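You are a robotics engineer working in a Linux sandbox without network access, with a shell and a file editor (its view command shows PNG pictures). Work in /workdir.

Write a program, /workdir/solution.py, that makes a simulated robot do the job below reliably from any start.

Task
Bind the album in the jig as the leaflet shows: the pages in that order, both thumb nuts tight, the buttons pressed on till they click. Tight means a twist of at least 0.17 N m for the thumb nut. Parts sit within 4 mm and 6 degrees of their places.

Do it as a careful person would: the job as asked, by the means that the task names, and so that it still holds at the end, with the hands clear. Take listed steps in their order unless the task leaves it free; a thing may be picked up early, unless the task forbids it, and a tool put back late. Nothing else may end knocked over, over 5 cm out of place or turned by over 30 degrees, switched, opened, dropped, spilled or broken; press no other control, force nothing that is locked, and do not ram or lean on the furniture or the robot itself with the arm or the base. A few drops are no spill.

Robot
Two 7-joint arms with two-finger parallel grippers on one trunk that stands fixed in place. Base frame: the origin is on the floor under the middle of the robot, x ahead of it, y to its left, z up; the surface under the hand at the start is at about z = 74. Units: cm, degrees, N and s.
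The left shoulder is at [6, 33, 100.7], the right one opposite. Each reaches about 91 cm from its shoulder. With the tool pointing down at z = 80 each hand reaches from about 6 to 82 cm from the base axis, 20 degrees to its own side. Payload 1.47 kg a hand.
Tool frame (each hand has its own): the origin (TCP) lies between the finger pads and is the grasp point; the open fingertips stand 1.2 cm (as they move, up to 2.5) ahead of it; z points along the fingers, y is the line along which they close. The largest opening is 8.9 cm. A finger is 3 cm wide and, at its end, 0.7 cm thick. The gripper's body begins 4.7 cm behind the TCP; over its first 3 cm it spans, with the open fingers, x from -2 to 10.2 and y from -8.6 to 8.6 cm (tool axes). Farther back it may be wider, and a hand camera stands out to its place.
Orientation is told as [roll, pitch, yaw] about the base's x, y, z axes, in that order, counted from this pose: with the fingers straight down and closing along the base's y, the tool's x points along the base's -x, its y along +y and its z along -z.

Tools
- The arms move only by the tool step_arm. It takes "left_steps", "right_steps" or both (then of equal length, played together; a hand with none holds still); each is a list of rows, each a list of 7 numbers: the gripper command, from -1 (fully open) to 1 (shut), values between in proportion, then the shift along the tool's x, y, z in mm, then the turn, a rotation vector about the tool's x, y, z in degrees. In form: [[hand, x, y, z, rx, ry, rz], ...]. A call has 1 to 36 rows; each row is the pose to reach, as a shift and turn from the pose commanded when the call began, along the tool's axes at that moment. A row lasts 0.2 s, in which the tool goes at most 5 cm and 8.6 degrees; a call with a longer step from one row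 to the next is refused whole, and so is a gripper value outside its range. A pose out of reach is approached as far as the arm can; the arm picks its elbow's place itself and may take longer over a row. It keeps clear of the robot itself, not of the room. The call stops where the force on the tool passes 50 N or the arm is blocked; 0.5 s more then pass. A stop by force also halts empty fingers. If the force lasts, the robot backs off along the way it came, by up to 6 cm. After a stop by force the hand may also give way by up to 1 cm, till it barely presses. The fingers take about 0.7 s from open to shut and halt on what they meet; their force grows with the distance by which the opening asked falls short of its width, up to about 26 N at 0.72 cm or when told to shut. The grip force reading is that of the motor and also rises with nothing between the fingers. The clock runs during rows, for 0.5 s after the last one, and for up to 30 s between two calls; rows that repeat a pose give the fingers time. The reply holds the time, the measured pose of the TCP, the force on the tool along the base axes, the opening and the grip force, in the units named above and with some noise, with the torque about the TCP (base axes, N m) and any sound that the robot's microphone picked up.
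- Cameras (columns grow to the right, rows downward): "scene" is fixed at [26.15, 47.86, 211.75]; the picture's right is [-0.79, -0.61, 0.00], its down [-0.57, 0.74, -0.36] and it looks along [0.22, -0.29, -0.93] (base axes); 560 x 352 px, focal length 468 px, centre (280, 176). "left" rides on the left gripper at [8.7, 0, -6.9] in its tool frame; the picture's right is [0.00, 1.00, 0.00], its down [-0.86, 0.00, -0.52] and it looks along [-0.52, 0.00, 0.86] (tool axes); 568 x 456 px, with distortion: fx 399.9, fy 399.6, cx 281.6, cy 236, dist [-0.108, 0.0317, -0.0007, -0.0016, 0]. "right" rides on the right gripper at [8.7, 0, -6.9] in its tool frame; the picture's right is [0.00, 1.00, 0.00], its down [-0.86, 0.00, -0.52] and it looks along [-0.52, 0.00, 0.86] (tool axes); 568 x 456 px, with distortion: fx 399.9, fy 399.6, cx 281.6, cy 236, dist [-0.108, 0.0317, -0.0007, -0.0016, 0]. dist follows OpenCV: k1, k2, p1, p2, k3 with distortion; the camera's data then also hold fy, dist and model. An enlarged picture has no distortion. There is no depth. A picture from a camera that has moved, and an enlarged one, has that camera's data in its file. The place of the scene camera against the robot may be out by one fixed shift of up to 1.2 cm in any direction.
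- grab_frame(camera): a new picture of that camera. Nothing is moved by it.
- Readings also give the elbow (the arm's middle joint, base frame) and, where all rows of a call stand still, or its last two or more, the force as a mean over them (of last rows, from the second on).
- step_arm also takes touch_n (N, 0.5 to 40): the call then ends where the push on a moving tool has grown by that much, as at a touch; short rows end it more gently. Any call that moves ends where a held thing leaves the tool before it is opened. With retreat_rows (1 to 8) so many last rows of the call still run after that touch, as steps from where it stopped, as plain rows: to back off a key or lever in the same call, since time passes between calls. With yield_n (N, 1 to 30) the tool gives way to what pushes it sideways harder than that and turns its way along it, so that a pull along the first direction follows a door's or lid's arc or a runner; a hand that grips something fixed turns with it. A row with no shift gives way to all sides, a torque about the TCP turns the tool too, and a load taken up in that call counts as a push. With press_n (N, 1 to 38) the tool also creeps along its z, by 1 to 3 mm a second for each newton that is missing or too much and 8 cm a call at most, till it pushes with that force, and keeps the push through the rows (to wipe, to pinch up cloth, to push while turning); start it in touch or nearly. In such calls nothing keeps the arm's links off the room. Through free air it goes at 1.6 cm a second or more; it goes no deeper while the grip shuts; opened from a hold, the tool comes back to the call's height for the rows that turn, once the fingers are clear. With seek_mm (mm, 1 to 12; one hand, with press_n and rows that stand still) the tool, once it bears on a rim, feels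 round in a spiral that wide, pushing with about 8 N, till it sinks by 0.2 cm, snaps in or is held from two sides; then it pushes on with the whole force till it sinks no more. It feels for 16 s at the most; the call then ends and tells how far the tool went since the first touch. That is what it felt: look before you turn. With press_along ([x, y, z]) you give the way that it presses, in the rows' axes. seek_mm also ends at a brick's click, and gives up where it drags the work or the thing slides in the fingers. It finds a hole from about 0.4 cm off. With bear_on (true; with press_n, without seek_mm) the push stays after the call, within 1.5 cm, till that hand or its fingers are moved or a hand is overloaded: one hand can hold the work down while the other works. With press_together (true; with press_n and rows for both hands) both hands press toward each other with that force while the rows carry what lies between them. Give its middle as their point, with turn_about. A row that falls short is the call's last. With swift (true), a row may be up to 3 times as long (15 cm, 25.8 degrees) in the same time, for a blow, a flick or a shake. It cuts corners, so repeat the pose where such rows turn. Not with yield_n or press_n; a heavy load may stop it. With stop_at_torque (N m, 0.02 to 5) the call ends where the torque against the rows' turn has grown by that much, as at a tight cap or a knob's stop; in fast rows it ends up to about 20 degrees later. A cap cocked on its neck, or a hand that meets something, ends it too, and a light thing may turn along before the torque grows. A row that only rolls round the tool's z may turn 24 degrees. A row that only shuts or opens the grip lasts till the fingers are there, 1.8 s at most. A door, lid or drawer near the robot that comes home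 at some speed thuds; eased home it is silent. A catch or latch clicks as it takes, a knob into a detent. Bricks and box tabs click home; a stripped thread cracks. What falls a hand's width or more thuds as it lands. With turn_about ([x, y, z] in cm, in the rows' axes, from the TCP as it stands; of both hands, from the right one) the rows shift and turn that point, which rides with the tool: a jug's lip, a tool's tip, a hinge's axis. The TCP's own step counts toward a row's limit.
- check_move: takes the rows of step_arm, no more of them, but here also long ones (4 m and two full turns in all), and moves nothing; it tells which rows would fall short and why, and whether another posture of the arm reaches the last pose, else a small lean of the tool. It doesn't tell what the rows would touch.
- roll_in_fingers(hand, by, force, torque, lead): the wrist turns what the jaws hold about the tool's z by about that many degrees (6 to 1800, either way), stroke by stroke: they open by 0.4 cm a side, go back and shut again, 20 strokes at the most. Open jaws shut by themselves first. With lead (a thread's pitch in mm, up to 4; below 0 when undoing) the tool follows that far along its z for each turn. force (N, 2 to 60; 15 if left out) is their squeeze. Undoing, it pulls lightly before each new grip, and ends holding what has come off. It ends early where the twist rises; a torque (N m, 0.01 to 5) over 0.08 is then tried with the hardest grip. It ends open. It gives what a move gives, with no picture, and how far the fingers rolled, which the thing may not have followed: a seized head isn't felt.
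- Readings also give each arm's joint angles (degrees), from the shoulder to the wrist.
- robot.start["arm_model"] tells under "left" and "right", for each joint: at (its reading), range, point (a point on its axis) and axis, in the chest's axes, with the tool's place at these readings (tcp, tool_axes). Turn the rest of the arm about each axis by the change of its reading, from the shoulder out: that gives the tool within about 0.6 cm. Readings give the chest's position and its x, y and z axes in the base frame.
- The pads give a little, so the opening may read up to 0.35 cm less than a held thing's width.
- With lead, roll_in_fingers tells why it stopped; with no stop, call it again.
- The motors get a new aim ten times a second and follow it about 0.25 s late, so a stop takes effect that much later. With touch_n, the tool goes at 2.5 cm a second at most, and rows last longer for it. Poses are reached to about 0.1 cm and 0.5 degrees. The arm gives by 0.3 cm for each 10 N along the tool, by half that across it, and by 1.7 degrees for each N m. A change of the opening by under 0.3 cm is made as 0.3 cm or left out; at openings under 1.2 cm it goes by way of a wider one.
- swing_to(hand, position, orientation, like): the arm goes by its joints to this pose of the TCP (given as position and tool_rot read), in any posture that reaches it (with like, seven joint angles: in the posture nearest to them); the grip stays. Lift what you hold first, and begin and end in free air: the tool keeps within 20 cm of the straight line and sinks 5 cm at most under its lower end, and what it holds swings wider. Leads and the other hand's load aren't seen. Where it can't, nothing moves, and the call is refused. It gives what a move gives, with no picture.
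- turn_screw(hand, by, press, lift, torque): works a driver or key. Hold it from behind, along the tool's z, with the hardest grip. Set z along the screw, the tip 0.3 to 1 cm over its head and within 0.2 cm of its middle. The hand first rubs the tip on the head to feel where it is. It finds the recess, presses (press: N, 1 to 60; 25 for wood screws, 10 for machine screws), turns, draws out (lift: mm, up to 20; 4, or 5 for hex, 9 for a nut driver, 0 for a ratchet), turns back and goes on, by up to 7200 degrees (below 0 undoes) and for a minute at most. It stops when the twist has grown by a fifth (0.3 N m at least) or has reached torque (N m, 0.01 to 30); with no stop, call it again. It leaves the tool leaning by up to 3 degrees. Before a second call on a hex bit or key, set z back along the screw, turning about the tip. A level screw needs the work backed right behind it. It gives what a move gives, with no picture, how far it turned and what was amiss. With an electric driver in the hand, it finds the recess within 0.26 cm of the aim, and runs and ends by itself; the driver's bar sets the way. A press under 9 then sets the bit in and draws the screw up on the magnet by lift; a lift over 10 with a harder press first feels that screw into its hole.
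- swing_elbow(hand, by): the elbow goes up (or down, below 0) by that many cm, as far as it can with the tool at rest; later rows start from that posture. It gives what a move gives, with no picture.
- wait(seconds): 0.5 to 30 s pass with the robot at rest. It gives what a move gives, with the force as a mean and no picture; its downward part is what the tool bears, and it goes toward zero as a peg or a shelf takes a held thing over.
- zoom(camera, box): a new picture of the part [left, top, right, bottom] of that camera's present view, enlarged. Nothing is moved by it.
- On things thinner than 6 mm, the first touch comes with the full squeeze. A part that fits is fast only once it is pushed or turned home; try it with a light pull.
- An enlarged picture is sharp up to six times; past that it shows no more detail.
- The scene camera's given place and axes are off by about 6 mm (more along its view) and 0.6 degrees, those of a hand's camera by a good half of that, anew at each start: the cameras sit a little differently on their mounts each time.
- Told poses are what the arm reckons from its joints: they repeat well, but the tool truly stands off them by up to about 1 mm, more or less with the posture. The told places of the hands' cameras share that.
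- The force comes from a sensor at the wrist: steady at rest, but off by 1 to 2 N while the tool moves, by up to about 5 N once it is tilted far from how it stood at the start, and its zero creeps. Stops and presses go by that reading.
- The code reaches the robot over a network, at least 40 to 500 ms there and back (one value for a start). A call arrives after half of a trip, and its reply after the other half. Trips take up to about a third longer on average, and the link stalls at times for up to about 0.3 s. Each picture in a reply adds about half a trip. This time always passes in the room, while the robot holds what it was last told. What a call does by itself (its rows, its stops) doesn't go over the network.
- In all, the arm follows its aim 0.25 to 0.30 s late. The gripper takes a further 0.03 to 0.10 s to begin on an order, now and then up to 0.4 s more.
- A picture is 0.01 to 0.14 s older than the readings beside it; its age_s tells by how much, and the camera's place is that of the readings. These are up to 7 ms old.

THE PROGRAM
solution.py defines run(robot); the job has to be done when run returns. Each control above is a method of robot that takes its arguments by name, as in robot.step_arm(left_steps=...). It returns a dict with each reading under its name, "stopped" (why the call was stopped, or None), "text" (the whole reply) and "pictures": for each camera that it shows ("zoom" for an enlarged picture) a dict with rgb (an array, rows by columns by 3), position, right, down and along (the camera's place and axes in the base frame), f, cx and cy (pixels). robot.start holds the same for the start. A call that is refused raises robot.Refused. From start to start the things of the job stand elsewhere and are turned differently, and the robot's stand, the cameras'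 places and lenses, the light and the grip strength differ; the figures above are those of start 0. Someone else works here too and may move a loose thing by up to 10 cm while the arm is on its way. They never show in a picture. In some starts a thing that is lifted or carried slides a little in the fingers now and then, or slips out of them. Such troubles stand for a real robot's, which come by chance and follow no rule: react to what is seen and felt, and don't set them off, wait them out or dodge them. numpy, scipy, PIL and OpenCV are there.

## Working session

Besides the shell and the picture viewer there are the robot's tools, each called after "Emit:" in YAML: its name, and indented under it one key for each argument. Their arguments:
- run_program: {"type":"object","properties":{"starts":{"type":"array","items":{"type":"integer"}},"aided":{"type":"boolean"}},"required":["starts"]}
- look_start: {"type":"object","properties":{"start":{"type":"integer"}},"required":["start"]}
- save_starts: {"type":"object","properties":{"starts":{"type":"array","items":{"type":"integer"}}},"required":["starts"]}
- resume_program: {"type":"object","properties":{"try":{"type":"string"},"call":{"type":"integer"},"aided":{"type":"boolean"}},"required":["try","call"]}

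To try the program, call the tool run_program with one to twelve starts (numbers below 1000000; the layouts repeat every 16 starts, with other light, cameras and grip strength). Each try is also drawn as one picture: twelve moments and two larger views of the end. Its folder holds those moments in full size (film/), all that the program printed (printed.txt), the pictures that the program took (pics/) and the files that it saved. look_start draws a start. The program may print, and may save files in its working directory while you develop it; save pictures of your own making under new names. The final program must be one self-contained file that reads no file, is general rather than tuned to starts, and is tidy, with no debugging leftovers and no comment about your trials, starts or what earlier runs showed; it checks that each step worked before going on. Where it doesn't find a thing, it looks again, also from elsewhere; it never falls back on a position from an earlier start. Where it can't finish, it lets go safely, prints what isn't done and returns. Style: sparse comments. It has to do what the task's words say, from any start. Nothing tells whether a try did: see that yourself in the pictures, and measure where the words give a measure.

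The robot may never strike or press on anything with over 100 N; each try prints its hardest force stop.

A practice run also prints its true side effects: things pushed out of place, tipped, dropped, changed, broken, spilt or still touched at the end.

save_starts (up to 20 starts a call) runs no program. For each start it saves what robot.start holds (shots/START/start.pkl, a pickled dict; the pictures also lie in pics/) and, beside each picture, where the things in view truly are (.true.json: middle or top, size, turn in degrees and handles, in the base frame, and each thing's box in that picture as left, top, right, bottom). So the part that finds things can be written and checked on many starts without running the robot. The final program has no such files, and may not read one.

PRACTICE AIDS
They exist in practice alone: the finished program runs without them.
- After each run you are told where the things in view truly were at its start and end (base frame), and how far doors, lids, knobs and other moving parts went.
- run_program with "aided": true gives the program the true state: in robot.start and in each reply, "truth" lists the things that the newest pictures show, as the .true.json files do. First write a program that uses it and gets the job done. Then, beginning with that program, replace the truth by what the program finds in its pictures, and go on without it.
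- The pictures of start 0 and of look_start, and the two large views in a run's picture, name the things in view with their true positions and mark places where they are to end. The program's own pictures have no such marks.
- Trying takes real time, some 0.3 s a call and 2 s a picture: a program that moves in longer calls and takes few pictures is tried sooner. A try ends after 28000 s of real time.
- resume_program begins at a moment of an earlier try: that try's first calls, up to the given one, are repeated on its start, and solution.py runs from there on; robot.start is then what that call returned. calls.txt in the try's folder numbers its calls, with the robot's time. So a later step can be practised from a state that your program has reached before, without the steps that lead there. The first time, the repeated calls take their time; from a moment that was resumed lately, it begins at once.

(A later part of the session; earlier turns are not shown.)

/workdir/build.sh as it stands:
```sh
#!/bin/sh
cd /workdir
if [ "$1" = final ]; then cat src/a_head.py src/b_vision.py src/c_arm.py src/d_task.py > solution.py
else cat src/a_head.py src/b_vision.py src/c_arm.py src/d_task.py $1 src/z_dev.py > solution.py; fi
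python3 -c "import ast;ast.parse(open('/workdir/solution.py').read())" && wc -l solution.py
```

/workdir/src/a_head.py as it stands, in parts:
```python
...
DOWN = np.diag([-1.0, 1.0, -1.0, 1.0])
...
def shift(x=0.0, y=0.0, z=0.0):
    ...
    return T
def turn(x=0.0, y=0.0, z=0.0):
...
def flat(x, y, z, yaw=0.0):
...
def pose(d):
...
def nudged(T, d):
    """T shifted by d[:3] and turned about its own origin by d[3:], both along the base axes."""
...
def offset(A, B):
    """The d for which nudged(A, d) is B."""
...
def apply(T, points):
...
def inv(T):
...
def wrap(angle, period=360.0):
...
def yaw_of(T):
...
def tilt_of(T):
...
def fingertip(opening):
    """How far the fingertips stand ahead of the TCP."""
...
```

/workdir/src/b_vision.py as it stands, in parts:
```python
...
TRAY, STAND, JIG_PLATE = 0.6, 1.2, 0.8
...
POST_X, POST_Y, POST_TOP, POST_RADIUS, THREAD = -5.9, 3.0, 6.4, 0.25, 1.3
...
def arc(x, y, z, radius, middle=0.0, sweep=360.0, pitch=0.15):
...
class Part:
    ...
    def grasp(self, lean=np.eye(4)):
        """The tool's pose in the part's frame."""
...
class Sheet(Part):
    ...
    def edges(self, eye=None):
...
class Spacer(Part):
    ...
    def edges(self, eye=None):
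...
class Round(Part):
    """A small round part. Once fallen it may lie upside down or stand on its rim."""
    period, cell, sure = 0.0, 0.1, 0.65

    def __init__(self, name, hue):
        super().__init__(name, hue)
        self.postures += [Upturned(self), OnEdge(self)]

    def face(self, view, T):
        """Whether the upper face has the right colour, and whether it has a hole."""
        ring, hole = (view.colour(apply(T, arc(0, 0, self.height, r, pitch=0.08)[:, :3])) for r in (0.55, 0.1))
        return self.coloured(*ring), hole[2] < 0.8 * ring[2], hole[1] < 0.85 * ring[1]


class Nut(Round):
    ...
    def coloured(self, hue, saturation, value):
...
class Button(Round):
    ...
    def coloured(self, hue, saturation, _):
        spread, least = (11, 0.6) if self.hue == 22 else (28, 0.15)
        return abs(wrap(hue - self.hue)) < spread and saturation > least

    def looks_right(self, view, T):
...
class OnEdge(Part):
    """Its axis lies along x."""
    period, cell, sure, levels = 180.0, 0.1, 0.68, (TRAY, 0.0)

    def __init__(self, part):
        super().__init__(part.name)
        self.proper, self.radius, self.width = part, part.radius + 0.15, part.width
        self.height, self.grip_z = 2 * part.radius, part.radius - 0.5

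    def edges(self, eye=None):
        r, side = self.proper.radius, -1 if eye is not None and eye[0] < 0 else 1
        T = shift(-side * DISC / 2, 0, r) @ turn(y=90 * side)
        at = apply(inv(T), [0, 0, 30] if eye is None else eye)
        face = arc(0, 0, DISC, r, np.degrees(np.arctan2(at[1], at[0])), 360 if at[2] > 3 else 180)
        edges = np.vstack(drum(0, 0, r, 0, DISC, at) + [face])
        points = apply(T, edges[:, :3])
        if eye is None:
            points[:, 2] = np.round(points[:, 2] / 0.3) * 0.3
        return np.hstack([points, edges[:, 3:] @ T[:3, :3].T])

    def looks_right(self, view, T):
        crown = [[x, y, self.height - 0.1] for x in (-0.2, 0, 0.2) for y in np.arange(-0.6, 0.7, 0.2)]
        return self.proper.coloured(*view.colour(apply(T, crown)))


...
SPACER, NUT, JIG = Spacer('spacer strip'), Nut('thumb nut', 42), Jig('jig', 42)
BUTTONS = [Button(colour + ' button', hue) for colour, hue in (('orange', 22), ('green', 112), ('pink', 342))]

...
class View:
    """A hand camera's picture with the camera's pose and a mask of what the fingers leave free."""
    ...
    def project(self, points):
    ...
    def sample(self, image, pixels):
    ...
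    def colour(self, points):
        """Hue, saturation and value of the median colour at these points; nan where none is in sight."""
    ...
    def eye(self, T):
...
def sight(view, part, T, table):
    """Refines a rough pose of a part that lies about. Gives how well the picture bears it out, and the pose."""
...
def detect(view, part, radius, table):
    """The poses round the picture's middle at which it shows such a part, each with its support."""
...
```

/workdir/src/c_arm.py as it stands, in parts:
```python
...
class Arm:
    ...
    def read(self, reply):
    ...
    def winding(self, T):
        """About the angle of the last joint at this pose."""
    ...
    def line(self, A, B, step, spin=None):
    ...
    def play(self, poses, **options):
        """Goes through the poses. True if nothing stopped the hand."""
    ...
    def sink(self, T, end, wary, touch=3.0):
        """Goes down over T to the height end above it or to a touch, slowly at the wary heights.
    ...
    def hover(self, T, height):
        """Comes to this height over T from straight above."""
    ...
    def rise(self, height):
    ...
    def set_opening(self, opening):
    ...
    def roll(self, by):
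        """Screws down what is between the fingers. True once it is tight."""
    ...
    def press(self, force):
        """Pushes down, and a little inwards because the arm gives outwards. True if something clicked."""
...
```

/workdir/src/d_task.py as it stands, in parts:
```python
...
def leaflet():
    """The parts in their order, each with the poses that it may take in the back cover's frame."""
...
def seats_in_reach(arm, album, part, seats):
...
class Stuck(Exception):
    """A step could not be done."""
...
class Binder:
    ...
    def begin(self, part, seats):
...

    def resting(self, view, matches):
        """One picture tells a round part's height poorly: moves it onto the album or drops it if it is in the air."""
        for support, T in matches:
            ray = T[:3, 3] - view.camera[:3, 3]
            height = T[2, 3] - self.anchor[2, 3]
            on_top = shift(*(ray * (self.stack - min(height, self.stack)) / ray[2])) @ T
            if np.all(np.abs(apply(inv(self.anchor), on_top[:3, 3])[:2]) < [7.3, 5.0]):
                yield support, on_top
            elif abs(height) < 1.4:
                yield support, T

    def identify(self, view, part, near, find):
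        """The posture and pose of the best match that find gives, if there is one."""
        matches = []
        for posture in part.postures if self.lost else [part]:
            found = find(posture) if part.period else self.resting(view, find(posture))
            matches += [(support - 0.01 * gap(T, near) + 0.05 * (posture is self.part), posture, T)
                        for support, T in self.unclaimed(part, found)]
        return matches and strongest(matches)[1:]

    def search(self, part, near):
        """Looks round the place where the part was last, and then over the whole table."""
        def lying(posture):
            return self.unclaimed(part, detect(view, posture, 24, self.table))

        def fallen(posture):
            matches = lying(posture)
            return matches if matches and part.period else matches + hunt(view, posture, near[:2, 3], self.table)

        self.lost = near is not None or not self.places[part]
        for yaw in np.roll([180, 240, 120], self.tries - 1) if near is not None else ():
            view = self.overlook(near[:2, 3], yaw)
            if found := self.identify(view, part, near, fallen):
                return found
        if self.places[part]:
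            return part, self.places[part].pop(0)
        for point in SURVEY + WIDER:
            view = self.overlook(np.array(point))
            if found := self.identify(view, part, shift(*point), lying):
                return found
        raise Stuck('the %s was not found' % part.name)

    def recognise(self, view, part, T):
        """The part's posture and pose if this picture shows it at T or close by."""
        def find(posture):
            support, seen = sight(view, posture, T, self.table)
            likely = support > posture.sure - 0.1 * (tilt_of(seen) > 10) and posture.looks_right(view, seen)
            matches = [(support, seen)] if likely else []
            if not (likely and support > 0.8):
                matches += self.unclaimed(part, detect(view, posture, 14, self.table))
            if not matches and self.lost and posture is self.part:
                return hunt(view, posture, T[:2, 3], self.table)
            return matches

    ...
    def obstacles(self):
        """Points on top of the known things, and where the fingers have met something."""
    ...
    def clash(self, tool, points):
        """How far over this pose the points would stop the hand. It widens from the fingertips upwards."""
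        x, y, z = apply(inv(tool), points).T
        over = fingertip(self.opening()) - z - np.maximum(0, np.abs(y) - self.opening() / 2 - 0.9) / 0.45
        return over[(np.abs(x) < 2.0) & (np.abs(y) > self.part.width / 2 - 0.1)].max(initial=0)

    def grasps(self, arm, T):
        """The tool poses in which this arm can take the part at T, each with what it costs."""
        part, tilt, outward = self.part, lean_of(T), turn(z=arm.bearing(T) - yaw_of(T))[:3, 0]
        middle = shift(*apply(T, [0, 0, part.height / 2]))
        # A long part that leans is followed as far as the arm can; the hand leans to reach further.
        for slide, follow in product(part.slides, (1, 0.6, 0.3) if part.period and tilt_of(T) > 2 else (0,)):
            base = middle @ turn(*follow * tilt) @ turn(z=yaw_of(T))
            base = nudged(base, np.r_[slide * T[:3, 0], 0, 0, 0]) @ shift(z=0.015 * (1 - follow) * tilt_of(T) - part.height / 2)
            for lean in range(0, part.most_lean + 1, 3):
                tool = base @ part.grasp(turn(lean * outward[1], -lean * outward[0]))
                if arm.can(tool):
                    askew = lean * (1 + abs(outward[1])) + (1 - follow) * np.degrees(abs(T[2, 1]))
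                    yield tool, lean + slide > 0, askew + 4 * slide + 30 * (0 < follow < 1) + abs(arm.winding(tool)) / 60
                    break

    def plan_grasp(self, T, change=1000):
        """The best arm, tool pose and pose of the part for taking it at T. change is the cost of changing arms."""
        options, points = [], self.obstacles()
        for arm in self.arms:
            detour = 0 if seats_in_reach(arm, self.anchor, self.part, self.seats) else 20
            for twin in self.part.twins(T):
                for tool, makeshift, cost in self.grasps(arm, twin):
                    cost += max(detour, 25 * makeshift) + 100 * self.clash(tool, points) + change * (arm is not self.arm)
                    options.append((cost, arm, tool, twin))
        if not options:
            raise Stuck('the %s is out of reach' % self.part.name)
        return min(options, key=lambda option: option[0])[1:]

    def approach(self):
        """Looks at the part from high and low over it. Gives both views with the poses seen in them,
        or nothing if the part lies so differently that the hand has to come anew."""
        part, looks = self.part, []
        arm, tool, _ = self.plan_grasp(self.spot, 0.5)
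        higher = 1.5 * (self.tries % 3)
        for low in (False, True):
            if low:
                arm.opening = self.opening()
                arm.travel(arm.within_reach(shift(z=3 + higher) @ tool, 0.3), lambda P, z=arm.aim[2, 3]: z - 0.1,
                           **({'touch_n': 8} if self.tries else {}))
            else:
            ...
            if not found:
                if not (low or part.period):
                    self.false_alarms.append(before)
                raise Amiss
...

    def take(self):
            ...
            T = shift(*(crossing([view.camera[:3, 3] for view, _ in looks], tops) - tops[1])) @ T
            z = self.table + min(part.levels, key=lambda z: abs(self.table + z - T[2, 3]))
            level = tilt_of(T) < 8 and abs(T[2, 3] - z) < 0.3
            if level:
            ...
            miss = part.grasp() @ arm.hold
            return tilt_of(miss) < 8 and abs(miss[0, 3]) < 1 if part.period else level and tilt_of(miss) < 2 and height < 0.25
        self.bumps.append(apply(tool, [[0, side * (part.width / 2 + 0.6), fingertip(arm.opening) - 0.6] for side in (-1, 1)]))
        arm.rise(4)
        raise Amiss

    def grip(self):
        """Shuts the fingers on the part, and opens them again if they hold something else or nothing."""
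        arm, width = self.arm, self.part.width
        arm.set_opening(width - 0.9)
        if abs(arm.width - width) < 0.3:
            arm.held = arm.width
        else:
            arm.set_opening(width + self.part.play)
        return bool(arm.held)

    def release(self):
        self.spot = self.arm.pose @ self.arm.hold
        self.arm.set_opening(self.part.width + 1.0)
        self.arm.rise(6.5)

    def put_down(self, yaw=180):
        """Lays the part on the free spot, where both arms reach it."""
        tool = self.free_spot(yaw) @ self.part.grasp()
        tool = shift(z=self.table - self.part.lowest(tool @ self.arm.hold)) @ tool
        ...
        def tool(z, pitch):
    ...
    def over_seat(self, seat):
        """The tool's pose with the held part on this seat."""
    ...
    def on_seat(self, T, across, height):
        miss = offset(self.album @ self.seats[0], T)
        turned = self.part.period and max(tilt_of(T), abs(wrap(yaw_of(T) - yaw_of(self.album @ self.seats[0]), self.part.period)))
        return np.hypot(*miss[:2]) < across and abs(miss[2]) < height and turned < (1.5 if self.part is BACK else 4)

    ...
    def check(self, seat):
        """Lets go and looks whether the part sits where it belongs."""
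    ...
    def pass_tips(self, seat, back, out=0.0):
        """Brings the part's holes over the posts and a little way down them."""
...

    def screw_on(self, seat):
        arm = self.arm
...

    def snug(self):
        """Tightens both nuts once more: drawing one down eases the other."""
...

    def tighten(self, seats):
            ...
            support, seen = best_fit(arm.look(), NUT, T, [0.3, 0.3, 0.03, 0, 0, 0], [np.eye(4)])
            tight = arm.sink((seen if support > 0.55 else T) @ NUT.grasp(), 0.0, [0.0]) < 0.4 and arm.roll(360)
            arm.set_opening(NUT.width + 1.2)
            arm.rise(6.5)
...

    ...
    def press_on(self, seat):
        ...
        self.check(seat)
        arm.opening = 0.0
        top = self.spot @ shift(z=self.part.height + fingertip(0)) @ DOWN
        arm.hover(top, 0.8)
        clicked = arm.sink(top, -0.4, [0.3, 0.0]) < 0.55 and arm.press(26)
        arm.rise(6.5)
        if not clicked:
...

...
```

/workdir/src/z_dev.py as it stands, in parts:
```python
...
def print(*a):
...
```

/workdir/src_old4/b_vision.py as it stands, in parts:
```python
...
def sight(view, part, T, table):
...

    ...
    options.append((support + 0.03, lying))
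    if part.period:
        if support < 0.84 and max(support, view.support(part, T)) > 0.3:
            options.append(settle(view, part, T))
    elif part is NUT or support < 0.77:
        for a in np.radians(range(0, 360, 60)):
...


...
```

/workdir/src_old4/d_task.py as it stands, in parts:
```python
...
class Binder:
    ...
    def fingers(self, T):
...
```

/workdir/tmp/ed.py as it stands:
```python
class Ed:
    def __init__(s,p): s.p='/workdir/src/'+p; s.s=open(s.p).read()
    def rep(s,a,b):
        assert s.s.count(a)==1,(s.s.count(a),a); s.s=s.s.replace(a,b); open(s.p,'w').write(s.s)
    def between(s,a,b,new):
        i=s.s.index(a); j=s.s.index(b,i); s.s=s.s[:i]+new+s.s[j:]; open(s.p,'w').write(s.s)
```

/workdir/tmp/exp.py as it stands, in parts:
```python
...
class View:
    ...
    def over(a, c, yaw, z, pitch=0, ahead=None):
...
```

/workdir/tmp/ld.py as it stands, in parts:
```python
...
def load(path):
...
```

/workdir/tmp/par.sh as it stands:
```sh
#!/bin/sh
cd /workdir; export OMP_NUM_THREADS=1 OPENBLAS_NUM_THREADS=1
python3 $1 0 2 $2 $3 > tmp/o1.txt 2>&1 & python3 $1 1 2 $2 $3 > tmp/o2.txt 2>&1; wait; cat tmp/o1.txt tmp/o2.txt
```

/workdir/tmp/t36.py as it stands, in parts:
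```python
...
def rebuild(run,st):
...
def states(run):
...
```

```bash
cd /workdir && cat > tmp/e1.py <<'EOF'
exec(open('/workdir/tmp/ed.py').read())
d=Ed('b_vision.py')
d.rep('''        spread, least = (11, 0.6) if self.hue == 22 else (28, 0.15)
        return abs(wrap(hue - self.hue)) < spread and saturation > least
''','''        if self.hue == 22:  # orange is close to wood, and paler under a sheen
            return 11 < hue < 33 and saturation > (0.6 if hue > 24 else 0.35)
        return abs(wrap(hue - self.hue)) < 28 and saturation > 0.15
''')
d.rep("        return self.proper.coloured(*view.colour(apply(T, crown)))","        return tilt_of(T) < 20 and self.proper.coloured(*view.colour(apply(T, crown)))")
d.rep('''    period, cell, sure = 0.0, 0.1, 0.65

    def __init__(self, name, hue):''','''    period, cell, sure, slides = 0.0, 0.1, 0.65, (0.0, 1.0)

    def __init__(self, name, hue):''')
d.rep("    period, cell, sure = 0.0, 0.1, 0.65\n    grip_z, levels","    period, cell, sure, slides = 0.0, 0.1, 0.65, Round.slides\n    grip_z, levels")
d.rep("    period, cell, sure, levels = 180.0, 0.1, 0.68, (TRAY, 0.0)","    period, cell, sure, slides = 180.0, 0.1, 0.68, Round.slides\n    levels = TRAY, 0.0")

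d=Ed('d_task.py')
d.between("    def resting(self","    def identify(self",'''    def ground(self, part, T):
        """The height of what the part lies on."""
        if part.radius < 3 and T[2, 3] > self.anchor[2, 3] + self.stack - 1.5:
            return self.anchor[2, 3] + self.stack
        return self.table

    def resting(self, view, part, matches):
        """One picture tells a round part's height poorly: moves it onto the album, or drops it if it is in the air."""
        for support, T in matches:
            crown, height = apply(T, [0, 0, part.height]), T[2, 3] - self.anchor[2, 3]
            ray = crown - view.camera[:3, 3]
            lift = ray * max(0, self.stack - height) / ray[2]
            if np.all(np.abs(apply(inv(self.anchor), crown + lift)[:2]) < [7.0, 4.7]):
                yield support, shift(*lift) @ T
            elif abs(height) < 1.4:
                yield support, T

''')
d.rep("self.resting(view, find(posture))","self.resting(view, posture, find(posture))")
d.rep("""                return found
        raise Stuck('the %s was not found' % part.name)""","""                return found
        if self.false_alarms:
            self.false_alarms = []
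            raise Amiss
        raise Stuck('the %s was not found' % part.name)""")
d.rep("support, seen = sight(view, posture, T, self.table)","support, seen = sight(view, posture, T, self.ground(part, T))")
d.rep("detect(view, posture, 14, self.table))","detect(view, posture, 14, self.ground(part, T)))")
d.rep("                if not (low or part.period):\n","                if part.radius < 3 and not low:\n")
d.rep("(np.abs(x) < 2.0)","(np.abs(x) < 1.8)")
d.rep('''    def grasps(self, arm, T):''','''    def screened(self, camera, T):
        """How much of the way from the part at T to the camera leads through the album or close by it."""
        x, y, z = apply(inv(self.anchor), np.linspace(T[:3, 3], camera[:3, 3], 30)).T
        return np.mean((np.abs(x) < 8) & (np.abs(y) < 5.7) & (z < self.stack + 0.5))

    def grasps(self, arm, T):''')
d.rep("""                    cost += max(detour, 25 * makeshift) + 100 * self.clash(tool, points) + change * (arm is not self.arm)
""","""                    cost += max(detour, 25 * makeshift) + change * (arm is not self.arm)
                    cost += 100 * self.clash(tool, points) + 150 * self.screened(shift(z=3) @ tool @ arm.mount, T)
""")
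d.rep("""            z = self.table + min(part.levels, key=lambda z: abs(self.table + z - T[2, 3]))
""","""            z = min(self.ground(part, T) + np.array(part.levels), key=lambda z: abs(z - T[2, 3]))
""")
d.rep("""            return tilt_of(miss) < 8 and abs(miss[0, 3]) < 1 if part.period else level and tilt_of(miss) < 2 and height < 0.25
""","""            if part.period:
                return tilt_of(miss) < 8 and abs(miss[0, 3]) < 1
            return level and tilt_of(miss) < 2 and abs(miss[0, 3]) < 0.5 and height < 0.25
""")
d.rep('''        arm.rise(4)
        raise Amiss

    def grip(self):''','''        arm.rise(4)
        if part is SPACER and len(self.bumps) >= 3:
            self.drag(T)
        raise Amiss

    def touch_top(self, T):
        """Sets the shut fingertips on the part at T. True if they got there."""
        top = T @ shift(z=self.part.height + fingertip(0)) @ DOWN
        self.arm.opening = 0.0
        self.arm.hover(top, 0.9)
        return self.arm.sink(top, -0.4, [0.3, 0.0]) < 0.6

    def drag(self, T):
        """Slides a strip lengthwise, away from the jig, out of a gap that is too narrow for the fingers."""
        arm, way = self.arm, T[:2, 0] * np.sign(T[:2, 0] @ (T[:2, 3] - self.anchor[:2, 3]))
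        if self.touch_top(T):
            arm.play(arm.line(arm.aim, shift(*(5 * way)) @ arm.aim, 0.4), press_n=4)
        arm.rise(4)
        self.bumps = []

    def grip(self):''')
d.between("    def screw_on(self","    def snug(self",'''    def wind(self, T):
        """Turns the nut till it is tight, with the tool ending at T. The hand lags behind and is lowered again."""
        arm = self.arm
        for _ in range(6):
            if arm.roll(1800):
                return True
            arm.set_opening(NUT.width + 1.2)
            arm.sink(flat(*T[:3, 3], yaw_of(arm.aim @ DOWN)) @ DOWN, 0.2, [0.2])
        return False

    def screw_on(self, seat):
        if not self.on_seat(self.arm.pose @ self.arm.hold, 0.4, 1.0):
            self.pass_tips(seat, 5.0)
        tight = self.wind(self.over_seat(seat))
        self.check(seat)
        if not tight:
            self.tighten(self.seats)

''')
d.rep("""            tight = arm.sink((seen if support > 0.55 else T) @ NUT.grasp(), 0.0, [0.0]) < 0.4 and arm.roll(360)
""","""            tool = (seen if support > 0.55 else T) @ NUT.grasp()
            tight = arm.sink(tool, 0.1, [0.1]) < 0.4 and self.wind(tool)
""")
d.rep("""        arm.opening = 0.0
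        top = self.spot @ shift(z=self.part.height + fingertip(0)) @ DOWN
        arm.hover(top, 0.8)
        clicked = arm.sink(top, -0.4, [0.3, 0.0]) < 0.55 and arm.press(26)
""","""        clicked = self.touch_top(self.spot) and arm.press(26)
""")
EOF
python3 tmp/e1.py && ./build.sh && tmp/par.sh tmp/t36.py | grep -o "^0[0-9_start]*\|[0-9]*[a-z ]\{4\} [lr] clash [0-9.]* \[[^]]*\] tilt [0-9]*" | grep -v "0.00 \[-\?0.[0-3], -\?0.[0-3]" | grep -v "tilt 2" | tr '\n' ' '
```

```text
1563 solution.py
019_start32 019_start34 019_start39 019_start41 019_start45 021_start0 021_start13 021_start45 022_start48 11thum r clash 0.00 [-1.0, -0.0, -0.0, -0.0, -0.0, 0.0] tilt 0 022_start50 022_start52 022_start54 022_start57 022_start60 019_start33 019_start37 019_start40 019_start42 019_start46 021_start10 021_start2 021_start5 022_start49 022_start51 022_start53 022_start56 022_start58 022_start61 
```

```bash
cd /workdir && python3 - <<'EOF'
exec(open('/workdir/tmp/ed.py').read())
d=Ed('d_task.py')
d.rep("                    yield tool, lean + slide > 0, askew + 4 * slide + 30 * (0 < follow < 1) + abs(arm.winding(tool)) / 60\n",
"                    cost = askew + 10 * (slide > 0) + 2 * slide + 30 * (0 < follow < 1) + abs(arm.winding(tool)) / 60\n                    yield tool, lean + slide > 0, cost\n")
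EOF
cat > tmp/t38.py <<'EOF'
import sys
exec(open('tmp/t36.py').read().split("if __name__=='__main__':\n  runs")[0])
CASES=[('64',12,0,(53.9,13.4,74.2,0),[77]),('67',14,2,(64.4,0,74.8,41),[]),('72',13,2,(53.8,-3,74,62),[92,93]),('71',14,0,(57.9,3.5,80.1,0),[95,96,97,98,99,100,102,103,105,106]),('75',13,0,(55.4,3.5,80.2,0),[93,94,97,98]),('70',13,0,(68.5,6,80.2,0),[108,109,111,112,115])]
for r,step,k,p,views in CASES[int(sys.argv[1])::2]:
    run='030_start'+r; b=rebuild(run,states(run)[step]); part,seats=leaflet()[step]; b.begin(part,seats); b.places[part][:1]=[]; b.lost=True; b.tries=1; b.part=part.postures[k]
    T=flat(*p); arm,tool,tw=b.plan_grasp(T,0.5); m=offset(np.eye(4),inv(tw@b.part.grasp())@tool)
    print(r,arm.side,'yaw %.0f'%yaw_of(tool@DOWN),'clash %.2f'%b.clash(tool,b.obstacles()),'screened %.2f'%b.screened(shift(z=3)@tool@arm.mount,T),np.round(m,1),'in album',np.round(apply(inv(b.anchor),T[:3,3]),1))
    V=pickle.load(open(f'runs/{run}/data.pkl','rb'))['views']
    for i in views:
        d=V[i]; view=View(d['pic'],d['tool'],d['mount'],d['width']); f=b.recognise(view,part,T@shift(.2,-.2,.1))
        print('   ',i,f and (type(f[0]).__name__,np.round(f[1][:3,3]-T[:3,3],1).tolist(),round(tilt_of(f[1])),round(view.support(*f),2)))
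EOF
tmp/par.sh tmp/t38.py
```

```text
64 right yaw 0 clash 0.18 screened 0.00 [0. 0. 0. 0. 0. 0.] in album [-9.5  0.  -0.6]
    77 ('Nut', [0.0, 0.1, 0.1], 2, 0.71)
72 left yaw 62 clash 0.21 screened 0.00 [ 0. -0.  0.  0.  0.  0.] in album [ 6.5 -8.  -0.8]
    92 ('OnEdge', [-0.0, 0.0, 0.0], 0, 0.87)
    93 ('OnEdge', [2.0, 3.7, 6.1], 3, -0.04)
75 left yaw 150 clash 0.00 screened 0.03 [0. 0. 0. 0. 0. 0.] in album [ 4.6 -2.9  5.4]
    93 ('Button', [0.1, 0.0, 0.5], 0, 0.89)
    94 ('Button', [0.1, 0.0, 0.5], 0, 0.9)
    97 ('Button', [-0.1, 0.1, -0.1], 0, 0.93)
    98 ('Button', [0.0, -0.3, 0.5], 0, 0.93)
67 left yaw 41 clash 5.49 screened 0.00 [0. 0. 0. 0. 0. 0.] in album [-8.3 -0.1 -0. ]
71 left yaw 150 clash 0.98 screened 0.07 [0. 0. 0. 0. 0. 0.] in album [-5.   1.1  5.3]
    95 ('Button', [0.0, -0.0, -0.0], 0, 0.86)
    96 ('Button', [0.1, 0.0, -0.0], 0, 0.88)
    97 ('Button', [-0.0, 0.0, -0.0], 0, 0.85)
    98 ('Button', [0.0, -0.0, -0.0], 0, 0.87)
    99 ('Button', [-0.1, 0.1, -0.0], 0, 0.87)
    100 ('Button', [-0.0, 0.0, -0.0], 0, 0.84)
    102 ('Button', [-0.0, 0.1, -0.0], 0, 0.92)
    103 ('Button', [0.0, -0.1, 0.1], 6, 0.71)
    105 ('Button', [0.2, -0.0, 0.6], 0, 0.83)
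    106 ('Button', [0.1, -0.0, -0.0], 0, 0.84)
70 left yaw 150 clash 0.00 screened 0.03 [0. 0. 0. 0. 0. 0.] in album [ 4.4 -2.1  5.4]
    108 ('Button', [0.1, 0.2, 0.5], 0, 0.91)
    109 ('Button', [-0.1, -0.1, -0.1], 0, 0.88)
    111 ('Button', [0.1, 0.2, 0.5], 0, 0.9)
    112 ('Button', [-0.0, -0.1, -0.1], 0, 0.88)
    115 ('Button', [0.2, 0.1, 0.5], 0, 0.85)
```

```bash
cd /workdir && python3 - <<'EOF'
exec(open('/workdir/tmp/ed.py').read())
d=Ed('d_task.py')
d.rep("        return over[(np.abs(x) < 1.8) & (np.abs(y) > self.part.width / 2 - 0.1)].max(initial=0)\n",
"        return (over * np.clip(4 - 2 * np.abs(x), 0, 1))[np.abs(y) > self.part.width / 2 - 0.1].max(initial=0)\n")
EOF
tmp/par.sh tmp/t38.py | grep -v "^  "; awk 'length>120 {print FILENAME":"FNR": "$0}' src/[abcd]_*.py
```

```text
64 right yaw 0 clash 0.09 screened 0.00 [0. 0. 0. 0. 0. 0.] in album [-9.5  0.  -0.6]
72 left yaw 62 clash 0.21 screened 0.00 [ 0. -0.  0.  0.  0.  0.] in album [ 6.5 -8.  -0.8]
75 left yaw 150 clash -0.00 screened 0.03 [0. 0. 0. 0. 0. 0.] in album [ 4.6 -2.9  5.4]
67 left yaw 41 clash 5.49 screened 0.00 [0. 0. 0. 0. 0. 0.] in album [-8.3 -0.1 -0. ]
71 left yaw 150 clash 0.98 screened 0.07 [0. 0. 0. 0. 0. 0.] in album [-5.   1.1  5.3]
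70 left yaw 150 clash 0.00 screened 0.03 [0. 0. 0. 0. 0. 0.] in album [ 4.4 -2.1  5.4]
src/b_vision.py:262: PAGES = [Sheet(colour + ' page', hue, 0.25) for colour, hue in (('yellow', 48), ('teal', 178), ('red', 357), ('blue', 212))]
src/b_vision.py:296:         finger = [[x, y + dy, tip + dz] for x in (-1.8, 1.8) for dy, dz in ((-0.15, 0.1), (1.0, 0.1), (-0.15, -4), (2.2, -4))]
src/b_vision.py:335:         return self.sample(self.blurred[blur], pixels), cv2.erode(self.sample(self.free, pixels), np.ones((5, 5), np.uint8))
src/b_vision.py:409:         J = np.column_stack([((view.project(apply(T @ pose(d), edges[:, :3])) - pixels) * across).sum(1) / d.sum() for d in tiny])
src/b_vision.py:482:         leans = [turn(tilt * np.cos(a), tilt * np.sin(a)) for tilt in (12, 24, 36) for a in np.radians(range(0, 360, 720 // tilt))]
src/d_task.py:251:         posts = [apply(self.anchor, arc(POST_X, y, POST_TOP, POST_RADIUS)[:, :3]) for y in (-POST_Y, POST_Y) if self.fitted]
src/d_task.py:275:             base = nudged(base, np.r_[slide * T[:3, 0], 0, 0, 0]) @ shift(z=0.015 * (1 - follow) * tilt_of(T) - part.height / 2)
src/d_task.py:356:         self.bumps.append(apply(tool, [[0, side * (part.width / 2 + 0.6), fingertip(arm.opening) - 0.6] for side in (-1, 1)]))
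src/d_task.py:399:         self.spot, self.bumps = flat(*self.spot[:2, 3], self.table, yaw_of(self.spot) if self.part.radius > 3 else yaw), []
src/d_task.py:475:         turned = self.part.period and max(tilt_of(T), abs(wrap(yaw_of(T) - yaw_of(self.album @ self.seats[0]), self.part.period)))
src/d_task.py:549:             arm = min(self.arms, key=lambda arm: (not seats_in_reach(arm, self.anchor, NUT, seats), arm is not self.arm))
```

```bash
cd /workdir && cat > tmp/e2.py <<'EOF'
exec(open('/workdir/tmp/ed.py').read())
d=Ed('b_vision.py')
d.rep("PAGES = [Sheet(colour + ' page', hue, 0.25) for colour, hue in (('yellow', 48), ('teal', 178), ('red', 357), ('blue', 212))]",
"PAGES = [Sheet(colour + ' page', hue, 0.25) for colour, hue in dict(yellow=48, teal=178, red=357, blue=212).items()]")
d.rep("for colour, hue in (('orange', 22), ('green', 112), ('pink', 342))]","for colour, hue in dict(orange=22, green=112, pink=342).items()]")
d.rep("        finger = [[x, y + dy, tip + dz] for x in (-1.8, 1.8) for dy, dz in ((-0.15, 0.1), (1.0, 0.1), (-0.15, -4), (2.2, -4))]",
"        profile = (-0.15, 0.1), (1.0, 0.1), (-0.15, -4), (2.2, -4)\n        finger = [[x, y + dy, tip + dz] for x in (-1.8, 1.8) for dy, dz in profile]")
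d.rep("        return self.sample(self.blurred[blur], pixels), cv2.erode(self.sample(self.free, pixels), np.ones((5, 5), np.uint8))",
"        valid = cv2.erode(self.sample(self.free, pixels), np.ones((5, 5), np.uint8))\n        return self.sample(self.blurred[blur], pixels), valid")
d.rep("        J = np.column_stack([((view.project(apply(T @ pose(d), edges[:, :3])) - pixels) * across).sum(1) / d.sum() for d in tiny])",
"        moved = [(view.project(apply(T @ pose(d), edges[:, :3])) - pixels) / d.sum() for d in tiny]\n        J = (np.array(moved) * across).sum(2).T")
d.rep("        leans = [turn(tilt * np.cos(a), tilt * np.sin(a)) for tilt in (12, 24, 36) for a in np.radians(range(0, 360, 720 // tilt))]",
"        leans = [turn(tilt * np.cos(a), tilt * np.sin(a))\n                 for tilt in (12, 24, 36) for a in np.radians(range(0, 360, 720 // tilt))]")
d=Ed('d_task.py')
d.rep("""        posts = [apply(self.anchor, arc(POST_X, y, POST_TOP, POST_RADIUS)[:, :3]) for y in (-POST_Y, POST_Y) if self.fitted]
        return np.vstack([apply(T, part.edges()[:, :3]) for part, T in things] + posts + self.bumps)
""","""        points = [apply(T, part.edges()[:, :3]) for part, T in things]
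        if self.fitted:
            points += [apply(self.anchor, arc(POST_X, y, POST_TOP, POST_RADIUS)[:, :3]) for y in (-POST_Y, POST_Y)]
        return np.vstack(points + self.bumps)
""")
d.rep("""            base = middle @ turn(*follow * tilt) @ turn(z=yaw_of(T))
            base = nudged(base, np.r_[slide * T[:3, 0], 0, 0, 0]) @ shift(z=0.015 * (1 - follow) * tilt_of(T) - part.height / 2)
""","""            base = shift(*slide * T[:3, 0]) @ middle @ turn(*follow * tilt) @ turn(z=yaw_of(T))
            base = base @ shift(z=0.015 * (1 - follow) * tilt_of(T) - part.height / 2)
""")
d.rep("""        self.bumps.append(apply(tool, [[0, side * (part.width / 2 + 0.6), fingertip(arm.opening) - 0.6] for side in (-1, 1)]))
""","""        y, z = part.width / 2 + 0.6, fingertip(arm.opening) - 0.6
        self.bumps.append(apply(tool, [[0, -y, z], [0, y, z]]))
""")
d.rep("""        self.spot, self.bumps = flat(*self.spot[:2, 3], self.table, yaw_of(self.spot) if self.part.radius > 3 else yaw), []
""","""        self.spot = flat(*self.spot[:2, 3], self.table, yaw_of(self.spot) if self.part.radius > 3 else yaw)
        self.bumps = []
""")
d.rep("""        miss = offset(self.album @ self.seats[0], T)
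        turned = self.part.period and max(tilt_of(T), abs(wrap(yaw_of(T) - yaw_of(self.album @ self.seats[0]), self.part.period)))
""","""        seat, period = self.album @ self.seats[0], self.part.period
        miss, turned = offset(seat, T), period and max(tilt_of(T), abs(wrap(yaw_of(T) - yaw_of(seat), period)))
""")
d.rep("""            arm = min(self.arms, key=lambda arm: (not seats_in_reach(arm, self.anchor, NUT, seats), arm is not self.arm))
""","""            arm = max(self.arms, key=lambda arm: (bool(seats_in_reach(arm, self.anchor, NUT, seats)), arm is self.arm))
""")
EOF
python3 tmp/e2.py && awk 'length>120 {print FILENAME":"FNR": "$0}' src/[abcd]_*.py; tmp/par.sh tmp/t38.py | grep -v "^   *9[4-9]\|^   *1"; ./build.sh tmp/stress.py; rm -rf src_old5; cp -r src src_old5
```

```text
64 right yaw 0 clash 0.09 screened 0.00 [0. 0. 0. 0. 0. 0.] in album [-9.5  0.  -0.6]
    77 ('Nut', [0.0, 0.1, 0.1], 2, 0.71)
72 left yaw 62 clash 0.21 screened 0.00 [ 0. -0.  0.  0.  0.  0.] in album [ 6.5 -8.  -0.8]
    92 ('OnEdge', [-0.0, 0.0, 0.0], 0, 0.87)
    93 ('OnEdge', [2.0, 3.7, 6.1], 3, -0.04)
75 left yaw 150 clash -0.00 screened 0.03 [0. 0. 0. 0. 0. 0.] in album [ 4.6 -2.9  5.4]
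    93 ('Button', [0.1, 0.0, 0.5], 0, 0.89)
67 left yaw 41 clash 5.49 screened 0.00 [0. 0. 0. 0. 0. 0.] in album [-8.3 -0.1 -0. ]
71 left yaw 150 clash 0.98 screened 0.07 [0. 0. 0. 0. 0. 0.] in album [-5.   1.1  5.3]
70 left yaw 150 clash 0.00 screened 0.03 [0. 0. 0. 0. 0. 0.] in album [ 4.4 -2.1  5.4]
1643 solution.py
```

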